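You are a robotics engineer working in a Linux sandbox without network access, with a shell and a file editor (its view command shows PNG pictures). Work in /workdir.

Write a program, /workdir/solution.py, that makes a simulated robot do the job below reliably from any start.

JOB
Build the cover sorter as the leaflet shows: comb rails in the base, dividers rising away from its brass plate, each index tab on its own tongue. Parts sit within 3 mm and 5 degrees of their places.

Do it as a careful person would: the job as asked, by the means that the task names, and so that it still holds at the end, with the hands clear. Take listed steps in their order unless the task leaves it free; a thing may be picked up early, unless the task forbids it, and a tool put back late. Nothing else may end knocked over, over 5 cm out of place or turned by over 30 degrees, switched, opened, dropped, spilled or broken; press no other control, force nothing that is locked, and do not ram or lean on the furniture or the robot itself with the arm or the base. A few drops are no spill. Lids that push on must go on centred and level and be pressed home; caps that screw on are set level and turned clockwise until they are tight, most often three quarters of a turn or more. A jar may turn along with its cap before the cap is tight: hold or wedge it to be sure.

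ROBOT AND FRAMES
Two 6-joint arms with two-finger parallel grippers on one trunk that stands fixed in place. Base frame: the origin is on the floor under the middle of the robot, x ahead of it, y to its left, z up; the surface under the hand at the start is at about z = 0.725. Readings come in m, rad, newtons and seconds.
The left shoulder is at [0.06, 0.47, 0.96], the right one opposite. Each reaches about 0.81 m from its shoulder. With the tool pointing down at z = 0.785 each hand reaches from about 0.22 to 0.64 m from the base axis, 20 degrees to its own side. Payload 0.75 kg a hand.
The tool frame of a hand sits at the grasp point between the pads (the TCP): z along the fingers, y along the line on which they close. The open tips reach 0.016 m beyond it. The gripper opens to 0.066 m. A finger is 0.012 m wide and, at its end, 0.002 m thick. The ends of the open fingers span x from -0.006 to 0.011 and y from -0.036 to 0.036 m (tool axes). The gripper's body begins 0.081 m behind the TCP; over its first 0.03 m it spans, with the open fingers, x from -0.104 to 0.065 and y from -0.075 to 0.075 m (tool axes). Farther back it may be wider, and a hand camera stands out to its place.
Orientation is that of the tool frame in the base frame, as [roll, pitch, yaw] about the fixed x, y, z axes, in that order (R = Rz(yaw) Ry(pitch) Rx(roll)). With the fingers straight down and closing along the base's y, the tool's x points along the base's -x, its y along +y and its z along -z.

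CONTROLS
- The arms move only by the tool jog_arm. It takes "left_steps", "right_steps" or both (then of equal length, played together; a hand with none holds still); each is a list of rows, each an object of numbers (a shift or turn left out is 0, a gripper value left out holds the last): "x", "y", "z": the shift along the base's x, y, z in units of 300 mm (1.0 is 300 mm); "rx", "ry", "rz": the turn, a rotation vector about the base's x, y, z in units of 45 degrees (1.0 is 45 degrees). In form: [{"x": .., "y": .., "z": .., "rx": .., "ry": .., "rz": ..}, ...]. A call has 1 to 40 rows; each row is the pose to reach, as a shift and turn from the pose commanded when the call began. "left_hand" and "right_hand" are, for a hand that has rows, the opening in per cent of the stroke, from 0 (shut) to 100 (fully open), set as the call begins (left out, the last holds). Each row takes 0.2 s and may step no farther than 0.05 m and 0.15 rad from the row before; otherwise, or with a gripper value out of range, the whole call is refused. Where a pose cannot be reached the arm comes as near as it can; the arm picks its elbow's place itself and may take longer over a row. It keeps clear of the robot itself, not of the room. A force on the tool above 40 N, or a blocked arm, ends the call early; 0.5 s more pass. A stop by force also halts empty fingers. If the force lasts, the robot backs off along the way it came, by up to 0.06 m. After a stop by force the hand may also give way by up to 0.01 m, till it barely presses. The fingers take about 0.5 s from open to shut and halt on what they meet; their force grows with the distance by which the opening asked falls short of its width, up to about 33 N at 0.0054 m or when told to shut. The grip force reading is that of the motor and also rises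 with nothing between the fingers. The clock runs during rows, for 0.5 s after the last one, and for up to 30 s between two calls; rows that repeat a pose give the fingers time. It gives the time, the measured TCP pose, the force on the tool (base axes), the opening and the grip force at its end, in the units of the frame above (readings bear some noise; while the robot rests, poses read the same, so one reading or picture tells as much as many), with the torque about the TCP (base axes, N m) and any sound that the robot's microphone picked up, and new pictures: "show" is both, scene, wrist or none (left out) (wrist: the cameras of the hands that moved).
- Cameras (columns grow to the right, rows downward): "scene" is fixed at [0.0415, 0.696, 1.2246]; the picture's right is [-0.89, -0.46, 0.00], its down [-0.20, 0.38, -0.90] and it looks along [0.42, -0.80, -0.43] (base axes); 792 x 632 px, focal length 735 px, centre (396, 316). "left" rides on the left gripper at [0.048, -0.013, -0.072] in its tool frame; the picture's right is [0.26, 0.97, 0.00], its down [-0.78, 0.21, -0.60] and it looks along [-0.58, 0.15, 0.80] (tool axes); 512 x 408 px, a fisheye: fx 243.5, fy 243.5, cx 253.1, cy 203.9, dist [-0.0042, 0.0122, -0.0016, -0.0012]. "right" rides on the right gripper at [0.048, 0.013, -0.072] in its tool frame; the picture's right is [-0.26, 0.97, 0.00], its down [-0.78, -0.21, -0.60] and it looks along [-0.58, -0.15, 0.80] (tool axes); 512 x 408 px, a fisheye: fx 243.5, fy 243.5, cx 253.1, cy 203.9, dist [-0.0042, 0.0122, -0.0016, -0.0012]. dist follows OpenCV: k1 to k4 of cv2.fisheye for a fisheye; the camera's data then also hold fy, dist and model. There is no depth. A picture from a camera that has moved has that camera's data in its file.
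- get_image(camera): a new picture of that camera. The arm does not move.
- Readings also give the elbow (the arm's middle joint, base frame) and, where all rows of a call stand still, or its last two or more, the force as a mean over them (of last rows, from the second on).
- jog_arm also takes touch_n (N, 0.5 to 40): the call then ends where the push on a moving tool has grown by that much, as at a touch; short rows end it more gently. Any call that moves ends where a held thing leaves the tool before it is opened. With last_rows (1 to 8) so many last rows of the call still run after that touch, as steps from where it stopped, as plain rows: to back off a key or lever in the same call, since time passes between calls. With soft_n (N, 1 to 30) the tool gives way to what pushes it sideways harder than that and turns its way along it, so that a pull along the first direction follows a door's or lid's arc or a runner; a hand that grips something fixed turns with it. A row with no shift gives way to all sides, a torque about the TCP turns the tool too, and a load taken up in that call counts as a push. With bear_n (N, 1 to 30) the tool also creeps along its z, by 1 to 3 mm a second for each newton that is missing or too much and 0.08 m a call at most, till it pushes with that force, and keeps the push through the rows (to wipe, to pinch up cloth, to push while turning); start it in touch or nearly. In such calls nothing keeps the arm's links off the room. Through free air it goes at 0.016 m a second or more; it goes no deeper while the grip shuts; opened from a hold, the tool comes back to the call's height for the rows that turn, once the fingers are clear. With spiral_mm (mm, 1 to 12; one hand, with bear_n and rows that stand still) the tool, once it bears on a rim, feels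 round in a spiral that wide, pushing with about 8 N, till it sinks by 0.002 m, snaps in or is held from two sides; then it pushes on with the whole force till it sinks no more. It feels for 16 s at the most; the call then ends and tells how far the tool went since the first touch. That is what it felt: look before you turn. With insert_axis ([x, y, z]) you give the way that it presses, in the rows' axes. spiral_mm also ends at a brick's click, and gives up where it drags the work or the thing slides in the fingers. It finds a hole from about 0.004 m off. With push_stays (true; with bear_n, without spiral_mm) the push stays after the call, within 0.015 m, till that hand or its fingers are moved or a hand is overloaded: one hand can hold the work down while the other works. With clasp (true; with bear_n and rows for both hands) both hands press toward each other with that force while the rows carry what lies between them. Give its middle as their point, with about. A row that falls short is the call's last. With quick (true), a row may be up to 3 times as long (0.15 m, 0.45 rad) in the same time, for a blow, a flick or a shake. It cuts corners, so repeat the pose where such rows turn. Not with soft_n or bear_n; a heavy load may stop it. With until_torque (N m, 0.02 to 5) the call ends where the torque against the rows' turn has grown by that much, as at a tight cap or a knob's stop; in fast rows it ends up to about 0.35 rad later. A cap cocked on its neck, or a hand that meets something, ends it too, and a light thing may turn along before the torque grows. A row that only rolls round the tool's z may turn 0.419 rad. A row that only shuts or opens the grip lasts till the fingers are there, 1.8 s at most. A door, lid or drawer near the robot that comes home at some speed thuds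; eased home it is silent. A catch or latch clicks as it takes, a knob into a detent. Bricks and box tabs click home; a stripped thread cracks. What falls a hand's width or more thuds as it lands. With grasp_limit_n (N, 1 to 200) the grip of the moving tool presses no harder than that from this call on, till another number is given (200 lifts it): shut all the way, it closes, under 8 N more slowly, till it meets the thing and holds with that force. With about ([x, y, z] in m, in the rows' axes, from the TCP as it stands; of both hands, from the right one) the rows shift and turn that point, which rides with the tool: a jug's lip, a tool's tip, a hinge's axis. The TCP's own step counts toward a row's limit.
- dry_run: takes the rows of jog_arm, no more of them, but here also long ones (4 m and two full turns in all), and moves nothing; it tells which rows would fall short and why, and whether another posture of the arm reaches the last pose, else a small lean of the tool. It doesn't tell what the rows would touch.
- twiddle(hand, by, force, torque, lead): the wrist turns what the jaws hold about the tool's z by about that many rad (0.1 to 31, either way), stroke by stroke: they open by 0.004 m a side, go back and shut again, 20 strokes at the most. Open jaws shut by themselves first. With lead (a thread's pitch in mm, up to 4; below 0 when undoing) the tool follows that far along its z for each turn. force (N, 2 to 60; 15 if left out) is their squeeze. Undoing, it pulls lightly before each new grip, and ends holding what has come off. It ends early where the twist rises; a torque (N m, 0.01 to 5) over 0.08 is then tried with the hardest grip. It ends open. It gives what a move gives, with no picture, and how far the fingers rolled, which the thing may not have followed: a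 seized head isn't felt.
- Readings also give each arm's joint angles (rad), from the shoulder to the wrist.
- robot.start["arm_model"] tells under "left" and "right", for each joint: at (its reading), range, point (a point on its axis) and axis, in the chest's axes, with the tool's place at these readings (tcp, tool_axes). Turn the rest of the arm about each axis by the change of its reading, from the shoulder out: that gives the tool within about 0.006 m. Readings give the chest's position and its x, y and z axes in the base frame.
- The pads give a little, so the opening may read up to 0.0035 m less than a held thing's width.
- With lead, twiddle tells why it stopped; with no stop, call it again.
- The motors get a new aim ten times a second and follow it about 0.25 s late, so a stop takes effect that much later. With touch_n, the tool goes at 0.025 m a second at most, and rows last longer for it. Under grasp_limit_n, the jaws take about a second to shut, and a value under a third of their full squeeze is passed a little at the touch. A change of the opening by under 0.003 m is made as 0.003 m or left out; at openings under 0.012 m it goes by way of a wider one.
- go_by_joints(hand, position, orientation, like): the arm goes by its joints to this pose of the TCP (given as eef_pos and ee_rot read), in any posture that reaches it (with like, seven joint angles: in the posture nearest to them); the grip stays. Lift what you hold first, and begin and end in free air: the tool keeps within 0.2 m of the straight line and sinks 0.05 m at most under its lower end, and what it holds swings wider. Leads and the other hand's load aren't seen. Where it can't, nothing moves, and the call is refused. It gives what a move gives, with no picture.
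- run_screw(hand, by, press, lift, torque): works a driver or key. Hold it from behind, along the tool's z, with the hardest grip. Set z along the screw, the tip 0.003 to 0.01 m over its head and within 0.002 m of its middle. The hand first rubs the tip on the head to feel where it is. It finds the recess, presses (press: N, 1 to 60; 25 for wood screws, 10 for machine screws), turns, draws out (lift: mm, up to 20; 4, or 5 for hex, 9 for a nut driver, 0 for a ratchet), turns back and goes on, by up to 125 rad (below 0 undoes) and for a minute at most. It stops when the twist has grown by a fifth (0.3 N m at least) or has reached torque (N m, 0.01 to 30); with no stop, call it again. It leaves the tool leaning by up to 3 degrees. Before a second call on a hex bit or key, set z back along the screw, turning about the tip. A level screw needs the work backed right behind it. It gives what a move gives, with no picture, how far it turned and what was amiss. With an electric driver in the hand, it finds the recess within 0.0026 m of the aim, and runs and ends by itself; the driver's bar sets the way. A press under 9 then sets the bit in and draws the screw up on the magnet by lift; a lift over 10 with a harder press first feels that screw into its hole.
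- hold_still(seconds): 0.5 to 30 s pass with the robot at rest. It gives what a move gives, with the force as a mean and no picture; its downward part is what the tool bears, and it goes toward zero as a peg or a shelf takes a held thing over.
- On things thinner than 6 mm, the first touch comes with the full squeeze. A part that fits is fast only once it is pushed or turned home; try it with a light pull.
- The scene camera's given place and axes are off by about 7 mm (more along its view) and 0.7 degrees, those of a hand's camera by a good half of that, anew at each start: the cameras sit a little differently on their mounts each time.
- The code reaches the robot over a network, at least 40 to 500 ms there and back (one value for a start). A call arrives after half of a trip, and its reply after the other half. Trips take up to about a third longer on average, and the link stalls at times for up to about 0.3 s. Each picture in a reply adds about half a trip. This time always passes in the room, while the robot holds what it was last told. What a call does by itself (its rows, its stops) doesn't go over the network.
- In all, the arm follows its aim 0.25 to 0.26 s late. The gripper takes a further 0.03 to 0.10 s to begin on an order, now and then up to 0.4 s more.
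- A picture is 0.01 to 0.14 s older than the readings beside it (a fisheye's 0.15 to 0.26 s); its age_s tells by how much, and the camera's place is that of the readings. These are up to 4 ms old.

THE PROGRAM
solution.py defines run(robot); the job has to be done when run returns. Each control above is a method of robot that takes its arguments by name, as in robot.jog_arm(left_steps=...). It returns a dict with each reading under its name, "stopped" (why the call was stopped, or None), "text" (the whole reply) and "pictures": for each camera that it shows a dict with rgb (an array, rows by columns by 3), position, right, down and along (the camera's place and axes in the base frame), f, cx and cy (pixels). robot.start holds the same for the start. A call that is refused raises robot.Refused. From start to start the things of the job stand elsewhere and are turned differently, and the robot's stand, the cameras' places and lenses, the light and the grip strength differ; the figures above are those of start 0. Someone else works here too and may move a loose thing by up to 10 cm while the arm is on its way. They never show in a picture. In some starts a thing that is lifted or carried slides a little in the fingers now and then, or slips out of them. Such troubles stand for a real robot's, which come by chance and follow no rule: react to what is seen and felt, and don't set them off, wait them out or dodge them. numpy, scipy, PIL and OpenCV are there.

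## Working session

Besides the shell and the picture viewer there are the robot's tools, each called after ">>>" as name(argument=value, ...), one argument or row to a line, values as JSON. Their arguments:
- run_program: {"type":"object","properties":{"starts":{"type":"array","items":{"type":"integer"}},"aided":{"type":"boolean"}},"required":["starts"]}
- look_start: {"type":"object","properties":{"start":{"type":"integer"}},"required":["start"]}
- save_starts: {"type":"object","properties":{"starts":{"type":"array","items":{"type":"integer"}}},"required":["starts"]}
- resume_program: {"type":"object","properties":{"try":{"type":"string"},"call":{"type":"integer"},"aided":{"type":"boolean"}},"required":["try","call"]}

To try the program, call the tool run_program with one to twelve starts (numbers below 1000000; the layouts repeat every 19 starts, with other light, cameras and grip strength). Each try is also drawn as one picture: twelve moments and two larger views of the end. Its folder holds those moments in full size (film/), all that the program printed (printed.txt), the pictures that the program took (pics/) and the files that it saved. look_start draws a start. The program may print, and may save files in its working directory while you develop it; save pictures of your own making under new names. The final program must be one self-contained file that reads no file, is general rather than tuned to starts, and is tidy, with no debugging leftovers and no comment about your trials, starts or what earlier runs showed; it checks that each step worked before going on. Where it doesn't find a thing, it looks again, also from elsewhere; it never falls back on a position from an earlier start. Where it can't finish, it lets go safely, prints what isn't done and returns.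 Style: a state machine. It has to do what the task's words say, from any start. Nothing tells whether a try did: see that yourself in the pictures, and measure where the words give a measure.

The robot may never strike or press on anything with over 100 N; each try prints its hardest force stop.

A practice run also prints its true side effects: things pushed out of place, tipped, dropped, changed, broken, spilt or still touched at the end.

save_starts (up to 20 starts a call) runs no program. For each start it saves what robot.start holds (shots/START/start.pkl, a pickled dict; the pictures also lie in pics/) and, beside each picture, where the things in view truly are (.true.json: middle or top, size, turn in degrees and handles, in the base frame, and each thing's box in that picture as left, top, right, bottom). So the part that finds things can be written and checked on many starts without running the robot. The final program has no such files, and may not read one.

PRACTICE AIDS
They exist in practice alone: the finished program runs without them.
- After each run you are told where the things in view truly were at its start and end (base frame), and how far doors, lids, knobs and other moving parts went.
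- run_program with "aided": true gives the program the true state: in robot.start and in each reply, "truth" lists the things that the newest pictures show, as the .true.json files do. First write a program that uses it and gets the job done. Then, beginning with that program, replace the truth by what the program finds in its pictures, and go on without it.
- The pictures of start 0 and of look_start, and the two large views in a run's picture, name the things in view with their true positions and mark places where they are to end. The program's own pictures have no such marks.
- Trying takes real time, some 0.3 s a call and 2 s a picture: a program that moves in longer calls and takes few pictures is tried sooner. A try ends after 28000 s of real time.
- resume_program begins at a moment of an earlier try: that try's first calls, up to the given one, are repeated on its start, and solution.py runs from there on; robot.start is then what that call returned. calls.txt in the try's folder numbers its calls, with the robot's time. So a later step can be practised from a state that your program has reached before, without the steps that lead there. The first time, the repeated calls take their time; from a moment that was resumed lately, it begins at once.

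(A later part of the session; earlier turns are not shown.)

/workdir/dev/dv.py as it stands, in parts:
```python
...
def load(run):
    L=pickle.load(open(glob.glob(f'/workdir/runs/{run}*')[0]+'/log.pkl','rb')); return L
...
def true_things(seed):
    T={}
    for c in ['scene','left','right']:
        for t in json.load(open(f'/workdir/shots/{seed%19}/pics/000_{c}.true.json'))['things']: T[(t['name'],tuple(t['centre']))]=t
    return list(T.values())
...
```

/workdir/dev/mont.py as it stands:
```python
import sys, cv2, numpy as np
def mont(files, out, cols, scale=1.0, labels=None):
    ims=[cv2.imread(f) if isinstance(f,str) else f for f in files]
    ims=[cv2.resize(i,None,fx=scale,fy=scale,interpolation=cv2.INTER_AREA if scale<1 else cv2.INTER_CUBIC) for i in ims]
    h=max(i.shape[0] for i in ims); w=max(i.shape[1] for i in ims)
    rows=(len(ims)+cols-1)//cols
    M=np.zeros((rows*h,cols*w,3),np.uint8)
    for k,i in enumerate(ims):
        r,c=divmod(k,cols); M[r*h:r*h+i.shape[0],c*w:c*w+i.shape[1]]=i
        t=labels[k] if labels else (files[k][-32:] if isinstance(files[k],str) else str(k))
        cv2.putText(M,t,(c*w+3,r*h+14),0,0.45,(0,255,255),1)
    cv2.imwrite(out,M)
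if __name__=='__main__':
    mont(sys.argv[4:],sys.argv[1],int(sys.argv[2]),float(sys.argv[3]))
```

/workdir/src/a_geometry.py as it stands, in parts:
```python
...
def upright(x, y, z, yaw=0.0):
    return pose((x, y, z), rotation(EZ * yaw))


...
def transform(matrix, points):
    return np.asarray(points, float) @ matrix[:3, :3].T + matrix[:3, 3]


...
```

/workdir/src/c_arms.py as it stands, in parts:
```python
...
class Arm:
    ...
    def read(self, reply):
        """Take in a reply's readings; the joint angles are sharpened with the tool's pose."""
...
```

```bash
cd /workdir; cat src/d_world.py; cat dev/dv.py dev/t1.py
```

```text
# --------------------------------------------------------------------------------------
# The world: one Kalman filter over the arms' errors and the poses of all things
# --------------------------------------------------------------------------------------
OFFSET_SPREAD = (0.012, 0.012, 0.012, 0.025, 0.025, 0.06)
SAG_SPREAD = (1e-6, 0.003, 0.004, 0.01, 0.01, 1e-6)
PLAY_SPREAD = np.array((0.001, 0.001, 0.001, 0.002, 0.002, 0.002))
READING_SPREAD = 0.0004
MOUNT_SPREAD = (0.003, 0.003, 0.003, 0.005, 0.005, 0.005)
PIXEL_SPREAD = 0.9


def on_table(shift, turn):
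    """The spreads of a thing that stands on the table."""
    return (shift, shift, 1e-4, 5e-4, 5e-4, turn)


class Body:
    """A frame that rides on a parent (a hand, another body or the room), maybe with a shape."""

    def __init__(self, name, shape, local, parent, slots):
        self.name, self.shape, self.local, self.parent, self.slots = name, shape, local, parent, slots
        self.present = shape is not None

    def pose(self):
        return self.local if self.parent is None else self.parent.pose() @ self.local

    def twists(self, size):
        """How each entry of the filter's state moves this body."""
        twists = np.zeros((6, size)) if self.parent is None else self.parent.twists(size)
        twists[:, self.slots] += frame_twists(self.pose())
        return twists

    def shift(self, change):
        self.local = self.local @ nudge(change[self.slots])


class Hand:
    """Where a tool truly is: the arm's readings plus each joint's offset, sag and play."""

    def __init__(self, arm, slots):
        self.arm, self.name, self.slots = arm, arm.name, slots
        self.local = np.zeros(18)
        self.camera = None
        self.take_reading()

    def take_reading(self):
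        self.joints = self.arm.joints
        self.loads = self.arm.loads(self.joints)
        self._chain = (None, None)

    def error(self, joints=None):
        """True minus read joint angles, here or at other joint angles."""
        loads = self.loads if joints is None else self.arm.loads(joints)
        return self.local[:6] + self.local[6:12] * loads + self.local[12:]

    def chain(self):
        if self._chain[0] is not self.local:
            self._chain = (self.local, self.arm.chain(self.joints + self.error()))
        return self._chain[1]

    def pose(self):
        return self.chain()[0]

    def twists(self, size):
        _, axes, points = self.chain()
        joint_twists = np.r_[np.cross(points, axes).T, axes.T]
        twists = np.zeros((6, size))
        twists[:, self.slots] = np.hstack([joint_twists, joint_twists * self.loads, joint_twists])
        return twists

    def shift(self, change):
        self.local = self.local + change[self.slots]


class Sighting:
    """The edge points of some bodies that a camera ought to see, and where in the picture."""

    def __init__(self, picture, camera, bodies, hiders, spacing=3.0):
        self.picture, self.camera, self.bodies = picture, camera, bodies
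        eye = camera.pose()
        found = [np.zeros((0, 7))]
        for number, body in enumerate(bodies):
            shape, place = body.shape, body.pose()
            seen_from = inverse(eye) @ place
            to_eye = inverse(seen_from)[:3, 3] - shape.points
            chosen = np.flatnonzero(((to_eye * shape.normals_a).sum(axis=1) > 0) | ((to_eye * shape.normals_b).sum(axis=1) > 0))
            pixels = picture.project(transform(seen_from, shape.points[chosen]))
            further = picture.project(transform(seen_from, shape.points[chosen] + 1e-4 * shape.directions[chosen]))
            apart = np.linalg.norm(further - pixels, axis=1) / 1e-4 * shape.strides[chosen]
            chosen = chosen[(apart >= spacing) & (picture.lookup(picture.usable, pixels) > 0)]
            found.append(np.c_[transform(place, shape.points[chosen]), shape.directions[chosen] @ place[:3, :3].T,
                               np.full(len(chosen), number)])
        found = np.concatenate(found)
        for hider in hiders:
            into = inverse(hider.pose())
            found = found[~hider.shape.hides(transform(into, eye[:3, 3]), transform(into, found[:, :3]))]
        self.owner = found[:, 6].astype(int)
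        self.local = np.zeros((len(found), 3))
        self.local_directions = np.zeros((len(found), 3))
        for number, body in enumerate(bodies):
            mine, place = self.owner == number, body.pose()
            self.local[mine] = transform(inverse(place), found[mine, :3])
            self.local_directions[mine] = found[mine, 3:6] @ place[:3, :3]
        self.refresh()

    def refresh(self):
        """Project the points anew, and find how world twists move their pixels."""
        points, directions = np.zeros_like(self.local), np.zeros_like(self.local)
        for number, body in enumerate(self.bodies):
            mine, place = self.owner == number, body.pose()
            points[mine] = transform(place, self.local[mine])
            directions[mine] = self.local_directions[mine] @ place[:3, :3].T
        into = inverse(self.camera.pose())
        self.pixels = self.picture.project(transform(into, points))
        slopes = np.stack([self.picture.project(transform(into, points + 1e-5 * axis)) - self.pixels
                           for axis in np.eye(3)], axis=2) / 1e-5
        tangents = np.einsum("nij,nj->ni", slopes, directions)
        self.normals = tangents[:, ::-1] * (-1, 1) / (np.linalg.norm(tangents, axis=1, keepdims=True) + 1e-9)
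        self.flow = np.concatenate([slopes, np.cross(points[:, None], slopes)], axis=2)
        self.wrenches = np.einsum("ni,nij->nj", self.normals, self.flow)

    def crowded(self):
        """Points with another edge so close beside them that the two blur into one."""
        crowded = np.zeros(len(self.pixels), bool)
        if len(self.pixels) > 1:
            a, b = cKDTree(self.pixels).query_pairs(3.6, output_type="ndarray").T
            beside = np.abs(((self.pixels[a] - self.pixels[b]) * self.normals[a]).sum(axis=1))
            parallel = np.abs((self.normals[a] * self.normals[b]).sum(axis=1)) > 0.9
            close = parallel & (beside > 0.3) & (beside < 2.4)
            crowded[a[close]] = crowded[b[close]] = True
        return crowded


class World:
    def __init__(self, arms):
        self.covariance = np.zeros((0, 0))
        self.frames = []
        self.random = np.random.default_rng(0)
        self.hands = {}
        for name, arm in arms.items():
            hand = Hand(arm, self._allot(np.r_[OFFSET_SPREAD, SAG_SPREAD, PLAY_SPREAD]))
            self.frames.append(hand)
            self.hands[name] = hand

    def _allot(self, spreads):
        size = len(self.covariance)
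        self.covariance = np.pad(self.covariance, (0, len(spreads)))
        self.covariance[size:, size:] = np.diag(np.square(spreads))
        return slice(size, size + len(spreads))

    def add(self, name, shape, local, parent, spreads):
        body = Body(name, shape, local, parent, self._allot(spreads))
        self.frames.append(body)
        return body

    def solids(self):
        return [frame for frame in self.frames if isinstance(frame, Body) and frame.present]

    def twists(self, frame):
        return frame.twists(len(self.covariance))

    def loosen(self, body, spreads):
        """The body may have moved by about this much, in its own axes."""
        self.covariance[body.slots, body.slots] += np.diag(np.square(spreads))

    def put(self, body, local, parent, spreads):
        """Forget what was known of a body and set it down anew."""
        body.local, body.parent = local, parent
        self.covariance[body.slots] = 0
        self.covariance[:, body.slots] = 0
        self.loosen(body, spreads)

    def attach(self, body, parent):
        """From now on the body rides on another parent; it stays where it is."""
        place, moved_by = body.pose(), self.twists(body)
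        if parent is not None:
            moved_by -= self.twists(parent)
        change = np.eye(len(self.covariance))
        change[body.slots] = np.linalg.solve(frame_twists(place), moved_by)
        self.covariance = change @ self.covariance @ change.T
        body.local, body.parent = place if parent is None else inverse(parent.pose()) @ place, parent

    def spread(self, body, relative_to=None):
        """How well a body's pose is known, in its own axes."""
        moved_by = self.twists(body) - (0 if relative_to is None else self.twists(relative_to))
        moved_by = np.linalg.solve(frame_twists(body.pose()), moved_by)
        return np.sqrt(np.diag(moved_by @ self.covariance @ moved_by.T))

    def take_readings(self):
        """A joint's play is partly forgotten as the arm moves."""
        for hand in self.hands.values():
            kept = np.exp(-np.abs(hand.arm.joints - hand.joints).max() / 0.3)
            play = slice(hand.slots.stop - 6, hand.slots.stop)
            hand.local = hand.local * np.r_[np.ones(12), np.full(6, kept)]
            self.covariance[play] *= kept
            self.covariance[:, play] *= kept
            self.covariance[play, play] += np.diag((1 - kept ** 2) * PLAY_SPREAD ** 2)
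            hand.take_reading()

    def snapshot(self):
        return [frame.local for frame in self.frames], self.covariance.copy()

    def restore(self, snapshot, change=None):
        """Go back to a snapshot, and then on by a change of the state."""
        for frame, local in zip(self.frames, snapshot[0]):
            frame.local = local
            if change is not None:
                frame.shift(change)
        self.covariance = snapshot[1].copy()

    def mask_fingers(self, picture, hand):
        into = inverse(hand.camera.local)
        mask = np.zeros_like(picture.usable)
        for side in (-1, 1):
            for piece in FINGER_PIECES:
                corners = transform(into, (piece + EY * hand.arm.opening / 2) * (1, side, 1))
                outline = cv2.convexHull(picture.project(corners).astype(np.float32))
                cv2.fillConvexPoly(mask, np.rint(outline).astype(np.int32), 1)
        picture.usable[cv2.dilate(mask, np.ones((9, 9), np.uint8)) > 0] = 0

    def _search(self, sighting, moved_by, covariance):
        """The change of the state, within what is unknown, that lays a body's edges on the picture's."""
        values, vectors = np.linalg.eigh(moved_by @ covariance @ moved_by.T)
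        root = vectors * np.sqrt(np.maximum(values, 1e-16))
        some = self.random.permutation(len(sighting.pixels))[:160]
        flow, pixels, normals = sighting.flow[some] @ root, sighting.pixels[some], sighting.normals[some]
        _, sizes, directions = np.linalg.svd(flow.reshape(-1, 6) / np.sqrt(len(some)))
        if sizes[0] < 0.6:
            return np.zeros(len(covariance))
        guesses = np.r_[np.zeros((1, 6)), 1.3 * self.random.standard_normal((int(min(3000, 60 + 25 * sizes[0] ** 2)), 6))]
        blur = max(1.0, sizes[0] / 4)
        while True:
            distance = sighting.picture.edge_distance(pixels + np.einsum("nij,gj->gni", flow, guesses), normals)
            score = np.exp(-0.5 * (distance / blur) ** 2).mean(axis=1) - 0.006 * (guesses ** 2).sum(axis=1)
            guesses = guesses[np.argsort(-score)[:max(6, len(guesses) // 25)]]
            if blur < 0.8:
                break
            steps = self.random.standard_normal((len(guesses) * 20, 6)) * np.minimum(0.7, 0.7 * blur / sizes) @ directions
            guesses = np.r_[guesses, np.repeat(guesses, 20, axis=0) + steps]
            blur *= 0.75
        return covariance @ moved_by.T @ np.linalg.solve(root.T, guesses[0])

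    def _refine(self, sighting, prior, change, reaches):
        """Gauss-Newton on the edges; returns the change, the new covariance and each point's agreement."""
        trust = np.where(sighting.crowded(), 0.1, 1.0) / PIXEL_SPREAD ** 2
        prior_information = np.linalg.inv(prior[1])
        for reach in reaches:
            self.restore(prior, change)
            sighting.refresh()
            offset, clarity = sighting.picture.find_edges(sighting.pixels, sighting.normals, reach)
            jacobian, eye = np.zeros((len(offset), len(change))), self.twists(sighting.camera)
            for number, body in enumerate(sighting.bodies):
                mine = sighting.owner == number
                jacobian[mine] = sighting.wrenches[mine] @ (self.twists(body) - eye)
            step = np.zeros(len(change))
            for scale in (0.6 * reach, 0.4 * reach):
                weight = trust * clarity / (1 + ((offset - jacobian @ step) / scale) ** 2) ** 2
                information = prior_information + jacobian.T @ (weight[:, None] * jacobian)
                step = np.linalg.solve(information, jacobian.T @ (weight * offset) - prior_information @ change)
            change = change + step
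        self.restore(prior, change)
        return change, np.linalg.inv(information), (np.abs(offset - jacobian @ step) < 1.0) * np.minimum(1, 2 * clarity)

    def observe(self, picture, camera, bodies, least=0.5):
        """Fit the bodies, one after the other and then together, to a picture, and learn from it.

        Returns for each body the share of its edges that were found and the number of points looked at.
        """
        for hand in self.hands.values():
            play = slice(hand.slots.stop - 6, hand.slots.stop)
            self.covariance[play, play] += np.eye(6) * READING_SPREAD ** 2
        before, total, report, matched = self.snapshot(), np.zeros(len(self.covariance)), {}, []
        for body in bodies:
            sighting = Sighting(picture, camera, [body], self.solids())
            report[body] = (0.0, len(sighting.pixels))
            if len(sighting.pixels) < 12:
                continue
            prior = self.snapshot()
            change = self._search(sighting, self.twists(body) - self.twists(camera), prior[1])
            self.restore(prior, change)
            sighting = Sighting(picture, camera, [body], self.solids())
            if len(sighting.pixels) >= 12:
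                change, covariance, agreement = self._refine(sighting, prior, change, (3, 2, 2))
                report[body] = (agreement.mean(), len(agreement))
            if report[body][0] >= least:
                self.covariance, total = covariance, total + change
                matched.append(body)
            else:
                self.restore(prior)
        if matched:
            sighting = Sighting(picture, camera, matched, self.solids())
            _, covariance, agreement = self._refine(sighting, before, total, (2, 2))
            self.covariance = (covariance + covariance.T) / 2
            for number, body in enumerate(matched):
                mine = sighting.owner == number
                report[body] = (agreement[mine].sum() / max(1, mine.sum()), mine.sum())
        return report
# dev helpers: load src, build a world from truth, overlays
import glob, pickle, json, sys, time
for _f in sorted(glob.glob('/workdir/src/*.py')): exec(compile(open(_f).read(),_f,'exec'))
sys.path.insert(0,'/workdir/dev')
from mont import mont
np.set_printoptions(precision=4,suppress=True,linewidth=190)
def load(run):
    L=pickle.load(open(glob.glob(f'/workdir/runs/{run}*')[0]+'/log.pkl','rb')); return L
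def overlay(w,pic,cam,bodies=None,z=2,mask=True):
    im=cv2.resize(pic.rgb[...,::-1].copy(),None,fx=z,fy=z,interpolation=cv2.INTER_CUBIC)
    if mask:
        cs,_=cv2.findContours(cv2.resize(pic.usable,None,fx=z,fy=z,interpolation=cv2.INTER_NEAREST),cv2.RETR_LIST,cv2.CHAIN_APPROX_SIMPLE); cv2.drawContours(im,cs,-1,(0,0,255),1)
    s=Sighting(pic,cam,bodies if bodies is not None else [b for b in w.solids() if len(b.shape.points)],w.solids(),spacing=5)
    for u in s.pixels: cv2.circle(im,tuple((((u+.5)*z-.5)*8).round().astype(int)),7,(255,255,0),-1,cv2.LINE_AA,3)
    return im
def rectify(pic,Tc,M,xr,yr,res):
    xs=np.arange(xr[0],xr[1],res); ys=np.arange(yr[1],yr[0],-res)
    P=xs[None,:,None]*EX+ys[:,None,None]*EY
    U=pic.project(transform(inverse(Tc)@M,P)).astype(np.float32)
    return cv2.remap(np.ascontiguousarray(pic.rgb[...,::-1]),U[...,0],U[...,1],cv2.INTER_CUBIC)
def rep(r): return ' '.join(f'{b.name}:{a:.2f}/{n}' for b,(a,n) in r.items() if n>=12)
def true_things(seed):
    T={}
    for c in ['scene','left','right']:
        for t in json.load(open(f'/workdir/shots/{seed%19}/pics/000_{c}.true.json'))['things']: T[(t['name'],tuple(t['centre']))]=t
    return list(T.values())
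def tpose(t): return upright(t['centre'][0],t['centre'][1],t['foot_top_z'][0],np.radians(t['yaw']))
def truth_world(start,seed,racks=True):
    arms={h:Arm(h,start) for h in('left','right')}; w=World(arms); T=true_things(seed); B={}
    for h,H in w.hands.items():
        H.camera=w.add(h+'cam',None,inverse(arms[h].forward(arms[h].joints))@Picture(start['pictures'][h]).given_pose,H,MOUNT_SPREAD)
    B['base']=w.add('base',base_shape(),tpose([t for t in T if 'base' in t['name']][0]),None,on_table(.0005,.006))
    R=[tpose(t) for t in T if 'rail' in t['name']]; c=(R[0][:3,3]+R[1][:3,3])/2
    B['rrack']=w.add('rrack',block_shape(RAIL_RACK_SIZE),upright(c[0],c[1],TABLE_Z,yaw_of(R[0])),None,on_table(.0005,.006))
    for k,s in enumerate((-1,1)): B[f'rail{k}']=w.add(f'rail{k}',rail_shape(),pose((0,s*RAIL_RACK_PITCH/2,RACK_FLOOR)),B['rrack'],(.001,.001,.0002,.005,.001,.003))
    D=[tpose(t) for t in T if 'divider' in t['name']]; c=np.mean([d[:3,3] for d in D],0)
    B['drack']=w.add('drack',block_shape(DIVIDER_RACK_SIZE),upright(c[0],c[1],TABLE_Z,yaw_of(D[0])),None,on_table(.0005,.006))
    for k,r in enumerate(RACK_ORDER): B[f'd{r}']=w.add(f'd{r}',divider_shape(r),pose((0,(k-3)*DIVIDER_RACK_PITCH,RACK_FLOOR)),B['drack'],(.001,.001,.0002,.005,.001,.003))
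    for t in T:
        if 'tab' in t['name']: n=t['name'].split()[0]; B[n]=w.add(n,block_shape(TAB_SIZE),tpose(t),None,on_table(.0005,.006))
    return arms,w,B
exec(open('/workdir/dev/dv.py').read())
L=load('003'); arms,w,B=truth_world(L[0][2],0); ims=[]; keep={}
for i,(n,k,r) in enumerate(L):
    if 'left_eef_pos' in r:
        for a in arms.values(): a.read(r)
        w.take_readings()
    for c,p in (r.get('pictures') or {}).items():
        if c=='scene': continue
        t=time.time(); pic=Picture(p); H=w.hands[c]; w.mask_fingers(pic,H)
        R=w.observe(pic,H.camera,[b for n,b in B.items() if 'rack' not in n]); print(i,c,'%.1fs'%(time.time()-t),rep(R))
        keep[i,c]=(pic,H.camera.pose())
        if i in(2,4,11,14,16,19): ims.append(overlay(w,pic,H.camera,z=1.25))
for H in w.hands.values(): print(H.local,H.camera.local[:3,3])
mont(ims,'dev/m1.png',3,1)
pickle.dump(({k:v[1] for k,v in keep.items()},{n:b.pose() for n,b in B.items()}),open('dev/k003.pkl','wb'))
```

```bash
cd /workdir; cat solution.py; cat dev/xlib.py; cat dev/mont.py; ls runs/006_start0 runs/006_start0/pics | head -80; cat start0/pics/000_scene.true.json 2>/dev/null | head -50
```

```text
import numpy as np, pickle, time
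from scipy.spatial.transform import Rotation as Ro
def Rm(rpy): return Ro.from_euler('xyz',rpy).as_matrix()
DOWN=np.array([[-1.,0,0],[0,1,0],[0,0,-1]])
def Rz(d): return Ro.from_euler('z',d,degrees=True).as_matrix()
def Ry(d): return Ro.from_euler('y',d,degrees=True).as_matrix()
def Rx(d): return Ro.from_euler('x',d,degrees=True).as_matrix()
class X:
    def __init__(s,robot):
        s.r=robot; s.last=robot.start; s.log=[('start',{},robot.start)]
        s.cmd={h:(np.array(robot.start[h+'_eef_pos']),Rm(robot.start[h+'_ee_rot'])) for h in('left','right')}
    def call(s,name,**k):
        r=getattr(s.r,name)(**k); s.log.append((name,dict(k,cmd=dict(s.cmd)),r))
        if 'left_eef_pos' in r: s.last=r
        return r
    def pose(s,h): return np.array(s.last[h+'_eef_pos']),Rm(s.last[h+'_ee_rot'])
    def go(s,h,p,R=None,step=0.03,hold=0,grip=None,tag='',**k):
        p0,R0=s.cmd[h]; p=np.array(p,float); R=R0 if R is None else R
        w=Ro.from_matrix(R@R0.T).as_rotvec(); d=p-p0
        n=int(max(1,np.ceil(np.linalg.norm(d)/step),np.ceil(np.linalg.norm(w)/0.12)))
        rows=[dict(zip(['x','y','z','rx','ry','rz'],map(float,np.r_[d/0.3,w/(np.pi/4)]*min(1,(i+1)/n)))) for i in range(n+hold)]
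        if grip is not None: k[h+'_hand']=grip
        s.cmd[h]=(p,R)
        r=s.call('jog_arm',**{h+'_steps':rows},**k)
        q,Q=s.pose(h)
        print(len(s.log)-1,tag,h,'t=%.1f'%r['clock'],'err',np.round((q-p)*1e3,1),np.round(np.degrees(Ro.from_matrix(Q@R.T).as_rotvec()),2),'F',r[h+'_wrist_force'],'w',r[h+'_grip_width'],r['stopped'] or '')
        return r
    def pic(s,c): return s.call('get_image',camera=c)
    def save(s): pickle.dump(s.log,open('log.pkl','wb'))
import numpy as np, pickle
from scipy.spatial.transform import Rotation as Ro
np.set_printoptions(precision=4,suppress=True,linewidth=170)
def rot(w): return Ro.from_rotvec(w).as_matrix()
def logr(R): return Ro.from_matrix(R).as_rotvec()
def T(R=np.eye(3),p=(0,0,0)):
    M=np.eye(4); M[:3,:3]=R; M[:3,3]=p; return M
J6=[0,1,3,4,5,6]
class Kin:
    def __init__(s,start,h):
        m=start['arm_model'][h]
        s.at=np.array(m['at'])[J6]; s.pt=np.array(m['point'])[J6]+[0,0,0.96]; s.ax=np.array(m['axis'])[J6]
        s.ax/=np.linalg.norm(s.ax,axis=1)[:,None]
        s.T0=T(Ro.from_matrix(np.array(m['tool_axes']).T).as_matrix(),np.array(m['tcp'])+[0,0,0.96])
    def fk(s,q,jac=False):
        M=np.eye(4); A=[];P=[]
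        for i in range(6):
            A.append(M[:3,:3]@s.ax[i]); P.append(M[:3,:3]@s.pt[i]+M[:3,3])
            R=rot(s.ax[i]*(q[i]-s.at[i])); M=M@T(R,s.pt[i]-R@s.pt[i])
        M=M@s.T0
        if not jac: return M
        A=np.array(A);P=np.array(P)
        return M,np.r_[np.cross(A,M[:3,3]-P).T,A.T],A,P
    def ik(s,G,q):
        q=np.array(q,float)
        for _ in range(30):
            M,J,_,_=s.fk(q,True); e=np.r_[G[:3,3]-M[:3,3],logr(G[:3,:3]@M[:3,:3].T)]
            q+=np.linalg.solve(J,e)
            if abs(e).max()<1e-8: break
        return q
def readT(r,h): return T(Ro.from_euler('xyz',r[h+'_ee_rot']).as_matrix(),r[h+'_eef_pos'])
def run(robot):
    x=X(robot)
    OFF={'left':np.array([-0.0093,-0.0041,-0.0062,0.0202,0.0186,0.1054]),'right':np.array([0.0083,-0.009,0.008,-0.001,0.004,0.058])}
    K={h:Kin(robot.start,h) for h in OFF}
    for h in OFF: x.cmd[h]=(x.cmd[h][0],DOWN)
    def qn(h): return K[h].ik(readT(x.last,h),np.array(x.last[h+'_joint angles'])[J6])
    def to(h,p,R,it=0,**k):
        qt=K[h].ik(T(R,p),qn(h))-OFF[h]; d=qt-qn(h)
        qc=qt+np.array([0,-.04 if d[1]<-.005 else -.006,-.008,0,0,0])
        for i in range(it+1):
            M=K[h].fk(qc); x.go(h,M[:3,3],M[:3,:3],hold=2,**(k if i==it else {}))
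            e=qt-qn(h); qc+=e*np.where(abs(e)>.002,1,0)
        M=K[h].fk(qn(h)+OFF[h]); print('   true err',np.round((M[:3,3]-p)*1e3,1))
    def grip(h,g,**k): x.go(h,*x.cmd[h],hold=4,grip=g,**k)
    try:
        to('left',[.40,.25,.98],DOWN)
        to('right',[.40,-.25,1.0],Rz(81)@DOWN,grip=40)
        R=Rz(81)@DOWN; c=np.array([.470,-.315,.852])
        to('right',c+[0,0,.06],R,1,show='wrist'); to('right',c,R,1,show='wrist'); grip('right',0,show='wrist')
        to('right',c+[0,0,.14],R,show='wrist'); to('right',[.42,-.10,1.0],Rz(0)@DOWN,show='wrist')
        for dx in(-.08,0,.08):
            to('left',[.42+dx,-.02,.89],Rz(-90)@Ry(-40)@DOWN,show='wrist')
        to('left',[.42,.04,.93],Rz(-90)@Ry(-50)@DOWN,show='both')
        to('left',[.42,.06,1.0],Rz(-90)@Ry(-55)@DOWN,show='wrist')
        to('left',[.42,.2,.95],Rz(-25)@DOWN)
        to('right',c+[0,0,.14],R); to('right',c+[0,0,.04],R,1);to('right',c,R); grip('right',50); to('right',c+[0,0,.14],R)
        R=Rz(-25)@DOWN; c=np.array([.434,.309,.748])
        to('left',c+[0,0,.05],R,1); to('left',c,R,1); grip('left',0)
        to('left',c+[0,0,.2],R); to('left',[.42,.0,.93],Rx(-80)@DOWN)
        to('right',[.42,-.2,1.0],Rz(90)@DOWN,grip=100)
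        for y in(-.07,-.04,-.025):
            to('right',[.42,y,.905],Rz(90)@Ry(-50)@DOWN,show='wrist')
        to('right',[.42,-.2,1.0],Rz(90)@DOWN,grip=100)
        for p,R in(([.40,-.10,.80],Rz(-90)@Ry(-35)@DOWN),([.30,-.17,.80],Rz(-30)@Ry(-35)@DOWN)):
            pass
        to('left',[.42,.25,.95],DOWN)
        to('right',[.42,-.12,1.0],Rz(-60)@DOWN)
        to('right',[.42,-.13,.86],Rz(-99)@DOWN,show='wrist')
        to('right',[.42,-.12,1.0],Rz(-60)@DOWN)
        to('right',[.27,-.28,1.0],Rz(-9)@DOWN)
        to('right',[.27,-.28,.83],Rz(-9)@Ry(-10)@DOWN,show='wrist')
        to('right',[.27,-.28,1.0],Rz(-9)@DOWN)
        to('right',[.42,-.47,1.0],Rz(81)@DOWN)
        to('right',[.40,-.46,.88],Rz(81)@DOWN,show='wrist')
    finally: x.save()
import numpy as np, pickle, time
from scipy.spatial.transform import Rotation as Ro
def Rm(rpy): return Ro.from_euler('xyz',rpy).as_matrix()
DOWN=np.array([[-1.,0,0],[0,1,0],[0,0,-1]])
def Rz(d): return Ro.from_euler('z',d,degrees=True).as_matrix()
def Ry(d): return Ro.from_euler('y',d,degrees=True).as_matrix()
def Rx(d): return Ro.from_euler('x',d,degrees=True).as_matrix()
class X:
    def __init__(s,robot):
        s.r=robot; s.last=robot.start; s.log=[('start',{},robot.start)]
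        s.cmd={h:(np.array(robot.start[h+'_eef_pos']),Rm(robot.start[h+'_ee_rot'])) for h in('left','right')}
    def call(s,name,**k):
        r=getattr(s.r,name)(**k); s.log.append((name,dict(k,cmd=dict(s.cmd)),r))
        if 'left_eef_pos' in r: s.last=r
        return r
    def pose(s,h): return np.array(s.last[h+'_eef_pos']),Rm(s.last[h+'_ee_rot'])
    def go(s,h,p,R=None,step=0.03,hold=0,grip=None,tag='',**k):
        p0,R0=s.cmd[h]; p=np.array(p,float); R=R0 if R is None else R
        w=Ro.from_matrix(R@R0.T).as_rotvec(); d=p-p0
        n=int(max(1,np.ceil(np.linalg.norm(d)/step),np.ceil(np.linalg.norm(w)/0.12)))
        rows=[dict(zip(['x','y','z','rx','ry','rz'],map(float,np.r_[d/0.3,w/(np.pi/4)]*min(1,(i+1)/n)))) for i in range(n+hold)]
        if grip is not None: k[h+'_hand']=grip
        s.cmd[h]=(p,R)
        r=s.call('jog_arm',**{h+'_steps':rows},**k)
        q,Q=s.pose(h)
        print(len(s.log)-1,tag,h,'t=%.1f'%r['clock'],'err',np.round((q-p)*1e3,1),np.round(np.degrees(Ro.from_matrix(Q@R.T).as_rotvec()),2),'F',r[h+'_wrist_force'],'w',r[h+'_grip_width'],r['stopped'] or '')
        return r
    def pic(s,c): return s.call('get_image',camera=c)
    def save(s): pickle.dump(s.log,open('log.pkl','wb'))
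import sys, cv2, numpy as np
def mont(files, out, cols, scale=1.0, labels=None):
    ims=[cv2.imread(f) if isinstance(f,str) else f for f in files]
    ims=[cv2.resize(i,None,fx=scale,fy=scale,interpolation=cv2.INTER_AREA if scale<1 else cv2.INTER_CUBIC) for i in ims]
    h=max(i.shape[0] for i in ims); w=max(i.shape[1] for i in ims)
    rows=(len(ims)+cols-1)//cols
    M=np.zeros((rows*h,cols*w,3),np.uint8)
    for k,i in enumerate(ims):
        r,c=divmod(k,cols); M[r*h:r*h+i.shape[0],c*w:c*w+i.shape[1]]=i
        t=labels[k] if labels else (files[k][-32:] if isinstance(files[k],str) else str(k))
        cv2.putText(M,t,(c*w+3,r*h+14),0,0.45,(0,255,255),1)
    cv2.imwrite(out,M)
if __name__=='__main__':
    mont(sys.argv[4:],sys.argv[1],int(sys.argv[2]),float(sys.argv[3]))
runs/006_start0:
calls.txt
film
film.png
log.pkl
pics
printed.txt
solution.py

runs/006_start0/pics:
000_left.json
000_left.png
000_right.json
000_right.png
000_scene.json
000_scene.png
005_right.json
005_right.png
008_right.json
008_right.png
009_right.json
009_right.png
010_right.json
010_right.png
012_right.json
012_right.png
013_left.json
013_left.png
015_left.json
015_left.png
016_left.json
016_left.png
017_left.json
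017_left.png
017_scene.json
017_scene.png
018_left.json
018_left.png
040_right.json
040_right.png
041_right.json
041_right.png
042_right.json
042_right.png
049_right.json
049_right.png
053_right.json
053_right.png
057_right.json
057_right.png
```

View /workdir/start0/pics/000_scene.png

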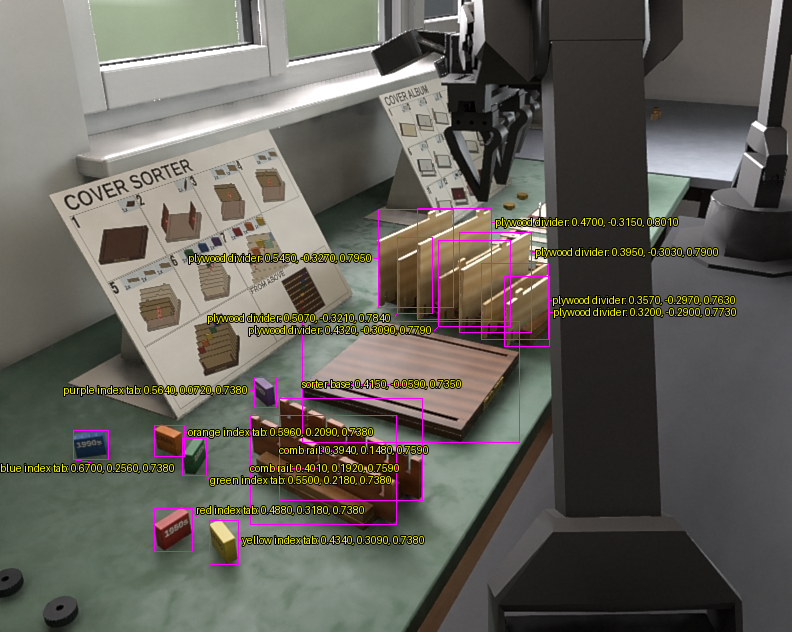

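```bash
cd /workdir; python dev/mont.py dev/m1.png 3 1 runs/006_start0/pics/005_right.png runs/006_start0/pics/009_right.png runs/006_start0/pics/012_right.png runs/006_start0/pics/017_left.png runs/006_start0/pics/049_right.png runs/006_start0/pics/053_right.png; cat runs/006_start0/calls.txt | head -20; python - <<'E'
import json
for t in json.load(open('/workdir/shots/0/pics/000_scene.true.json'))['things'][:6]: print(t)
print({k:v for k,v in json.load(open('/workdir/shots/0/pics/000_scene.true.json')).items() if k!='things'})
E
```

```text
1 2.9 s jog_arm
2 6.6 s jog_arm
3 8.7 s jog_arm
4 10.1 s jog_arm
5 11.7 s jog_arm
6 13.0 s jog_arm
7 15.0 s jog_arm
8 17.5 s jog_arm
9 21.1 s jog_arm
10 25.2 s jog_arm
11 27.0 s jog_arm
12 28.9 s jog_arm
13 30.9 s jog_arm
14 32.9 s jog_arm
15 36.7 s jog_arm
16 40.2 s jog_arm
17 42.1 s jog_arm
18 43.5 s jog_arm
19 45.0 s jog_arm
20 46.9 s jog_arm
{'name': 'sorter base', 'centre': [0.415, -0.059, 0.735], 'size': [0.21, 0.22, 0.02], 'yaw': -89.0, 'tilt': 0, 'foot_top_z': [0.725, 0.745], 'box': [302, 321, 519, 442]}
{'name': 'comb rail', 'centre': [0.401, 0.192, 0.759], 'size': [0.196, 0.006, 0.048], 'yaw': -9.0, 'tilt': 0, 'foot_top_z': [0.735, 0.783], 'box': [250, 415, 396, 524]}
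{'name': 'comb rail', 'centre': [0.394, 0.148, 0.759], 'size': [0.196, 0.006, 0.048], 'yaw': -9.0, 'tilt': 0, 'foot_top_z': [0.735, 0.783], 'box': [279, 398, 422, 500]}
{'name': 'plywood divider', 'centre': [0.357, -0.297, 0.763], 'size': [0.204, 0.005, 0.056], 'yaw': -99.0, 'tilt': 0, 'foot_top_z': [0.735, 0.791], 'box': [481, 263, 548, 339]}
{'name': 'plywood divider', 'centre': [0.32, -0.29, 0.773], 'size': [0.204, 0.005, 0.077], 'yaw': -99.0, 'tilt': 0, 'foot_top_z': [0.735, 0.812], 'box': [504, 276, 549, 346]}
{'name': 'red index tab', 'centre': [0.488, 0.318, 0.738], 'size': [0.032, 0.012, 0.026], 'yaw': -101.0, 'tilt': 0, 'foot_top_z': [0.725, 0.751], 'box': [154, 508, 192, 551]}
{'time_s': 0.0}
```

View /workdir/dev/m1.png

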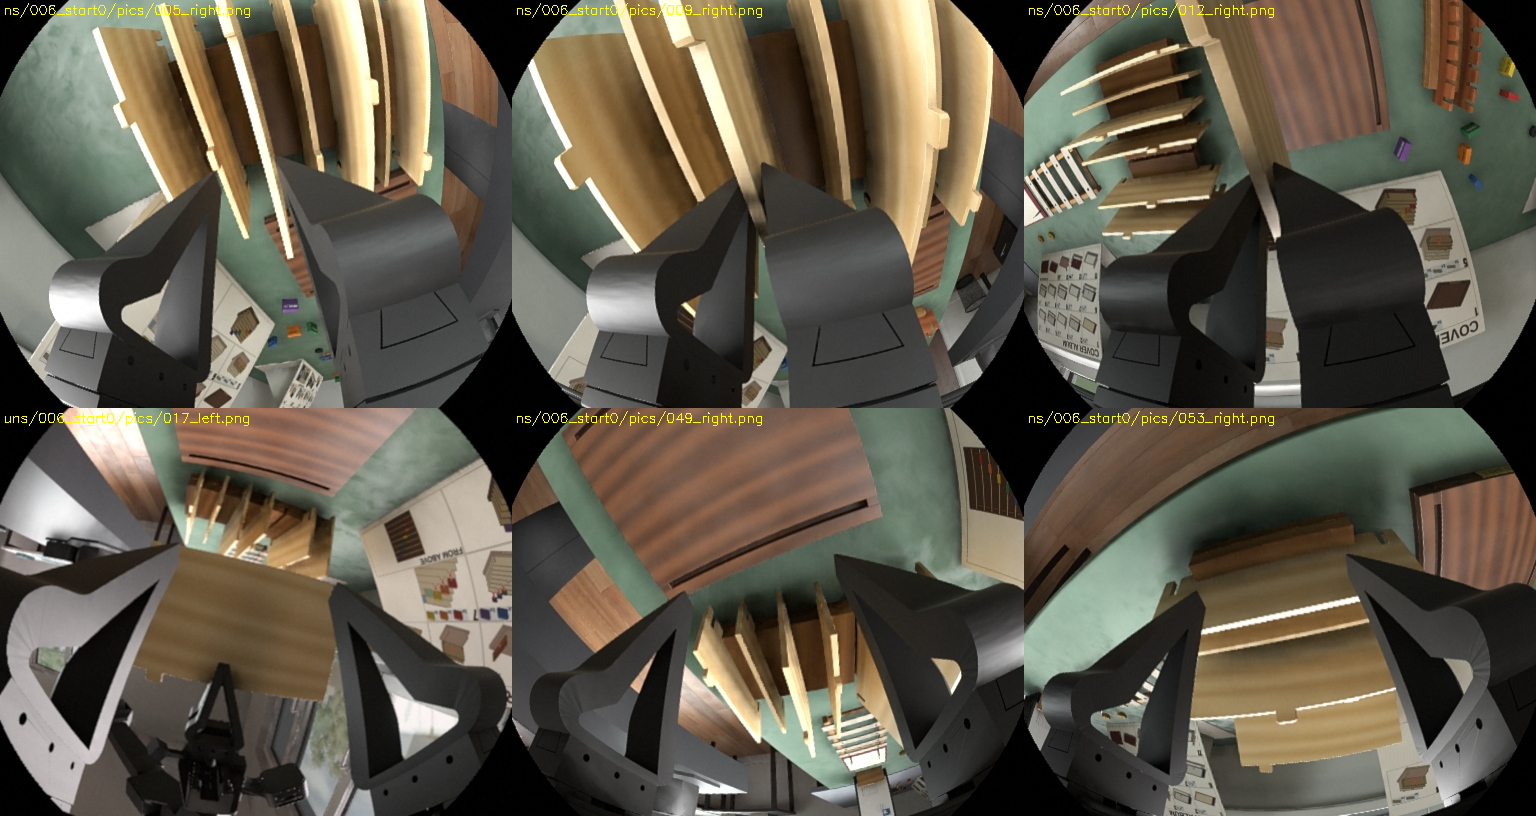

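```bash
cd /workdir; cat > dev/lay.py <<'E'
exec(open('/workdir/dev/dv.py').read())
ims=[]
for s in range(19):
    T=true_things(s); im=np.full((330,480,3),255,np.uint8)
    P=lambda p:(int(240-(p[1]-.05)*380),int(320-(p[0]-.05)*380))
    for h in(-.47,.47): cv2.circle(im,P((.06,h)),int(.58*380),(200,200,200),1)
    cv2.line(im,P((.21,-1)),P((.21,1)),(0,0,0),1)
    for t in T:
        if 'size' not in t or 'yaw' not in t: continue
        M=upright(*t['centre'],np.radians(t['yaw'])); a,b=np.array(t['size'][:2])/2
        c=transform(M,[(a,b,0),(-a,b,0),(-a,-b,0),(a,-b,0)])
        col={'red':(0,0,255),'orange':(0,140,255),'yellow':(0,210,210),'green':(0,150,0),'blue':(255,0,0),'purple':(200,0,200)}.get(t['name'].split()[0],(60,60,60))
        cv2.polylines(im,[np.array([P(p) for p in c])],True,col,2 if 'tab' in t['name'] else 1)
        if 'base' in t['name']:
            cv2.line(im,P(transform(M,(-.03,-.11,0))),P(transform(M,(.03,-.11,0))),(0,200,255),4); b0=t
    ims.append(im); print(s,b0['centre'][:2],b0['yaw'],sorted(set(t['name'] for t in T if not any(k in t['name'] for k in('tab','rail','divider','base')))))
mont(ims,'dev/m1.png',4,1)
E
python dev/lay.py
```

```text
0 [0.415, -0.059] -89.0 []
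1 [0.375, -0.044] -65.0 []
2 [0.453, 0.043] -92.0 []
3 [0.476, 0.064] 85.0 []
4 [0.464, -0.046] -97.0 []
5 [0.527, -0.008] -76.0 []
6 [0.402, -0.04] -90.0 []
7 [0.481, -0.005] -84.0 []
8 [0.427, 0.004] -91.0 []
9 [0.483, 0.033] -103.0 []
10 [0.422, -0.071] -3.0 []
11 [0.505, -0.04] 170.0 []
12 [0.419, 0.008] -108.0 []
13 [0.458, -0.057] -88.0 []
14 [0.381, -0.093] -86.0 []
15 [0.494, -0.064] -88.0 []
16 [0.374, -0.041] -174.0 []
17 [0.5, -0.06] -2.0 []
18 [0.466, -0.052] -89.0 []
```

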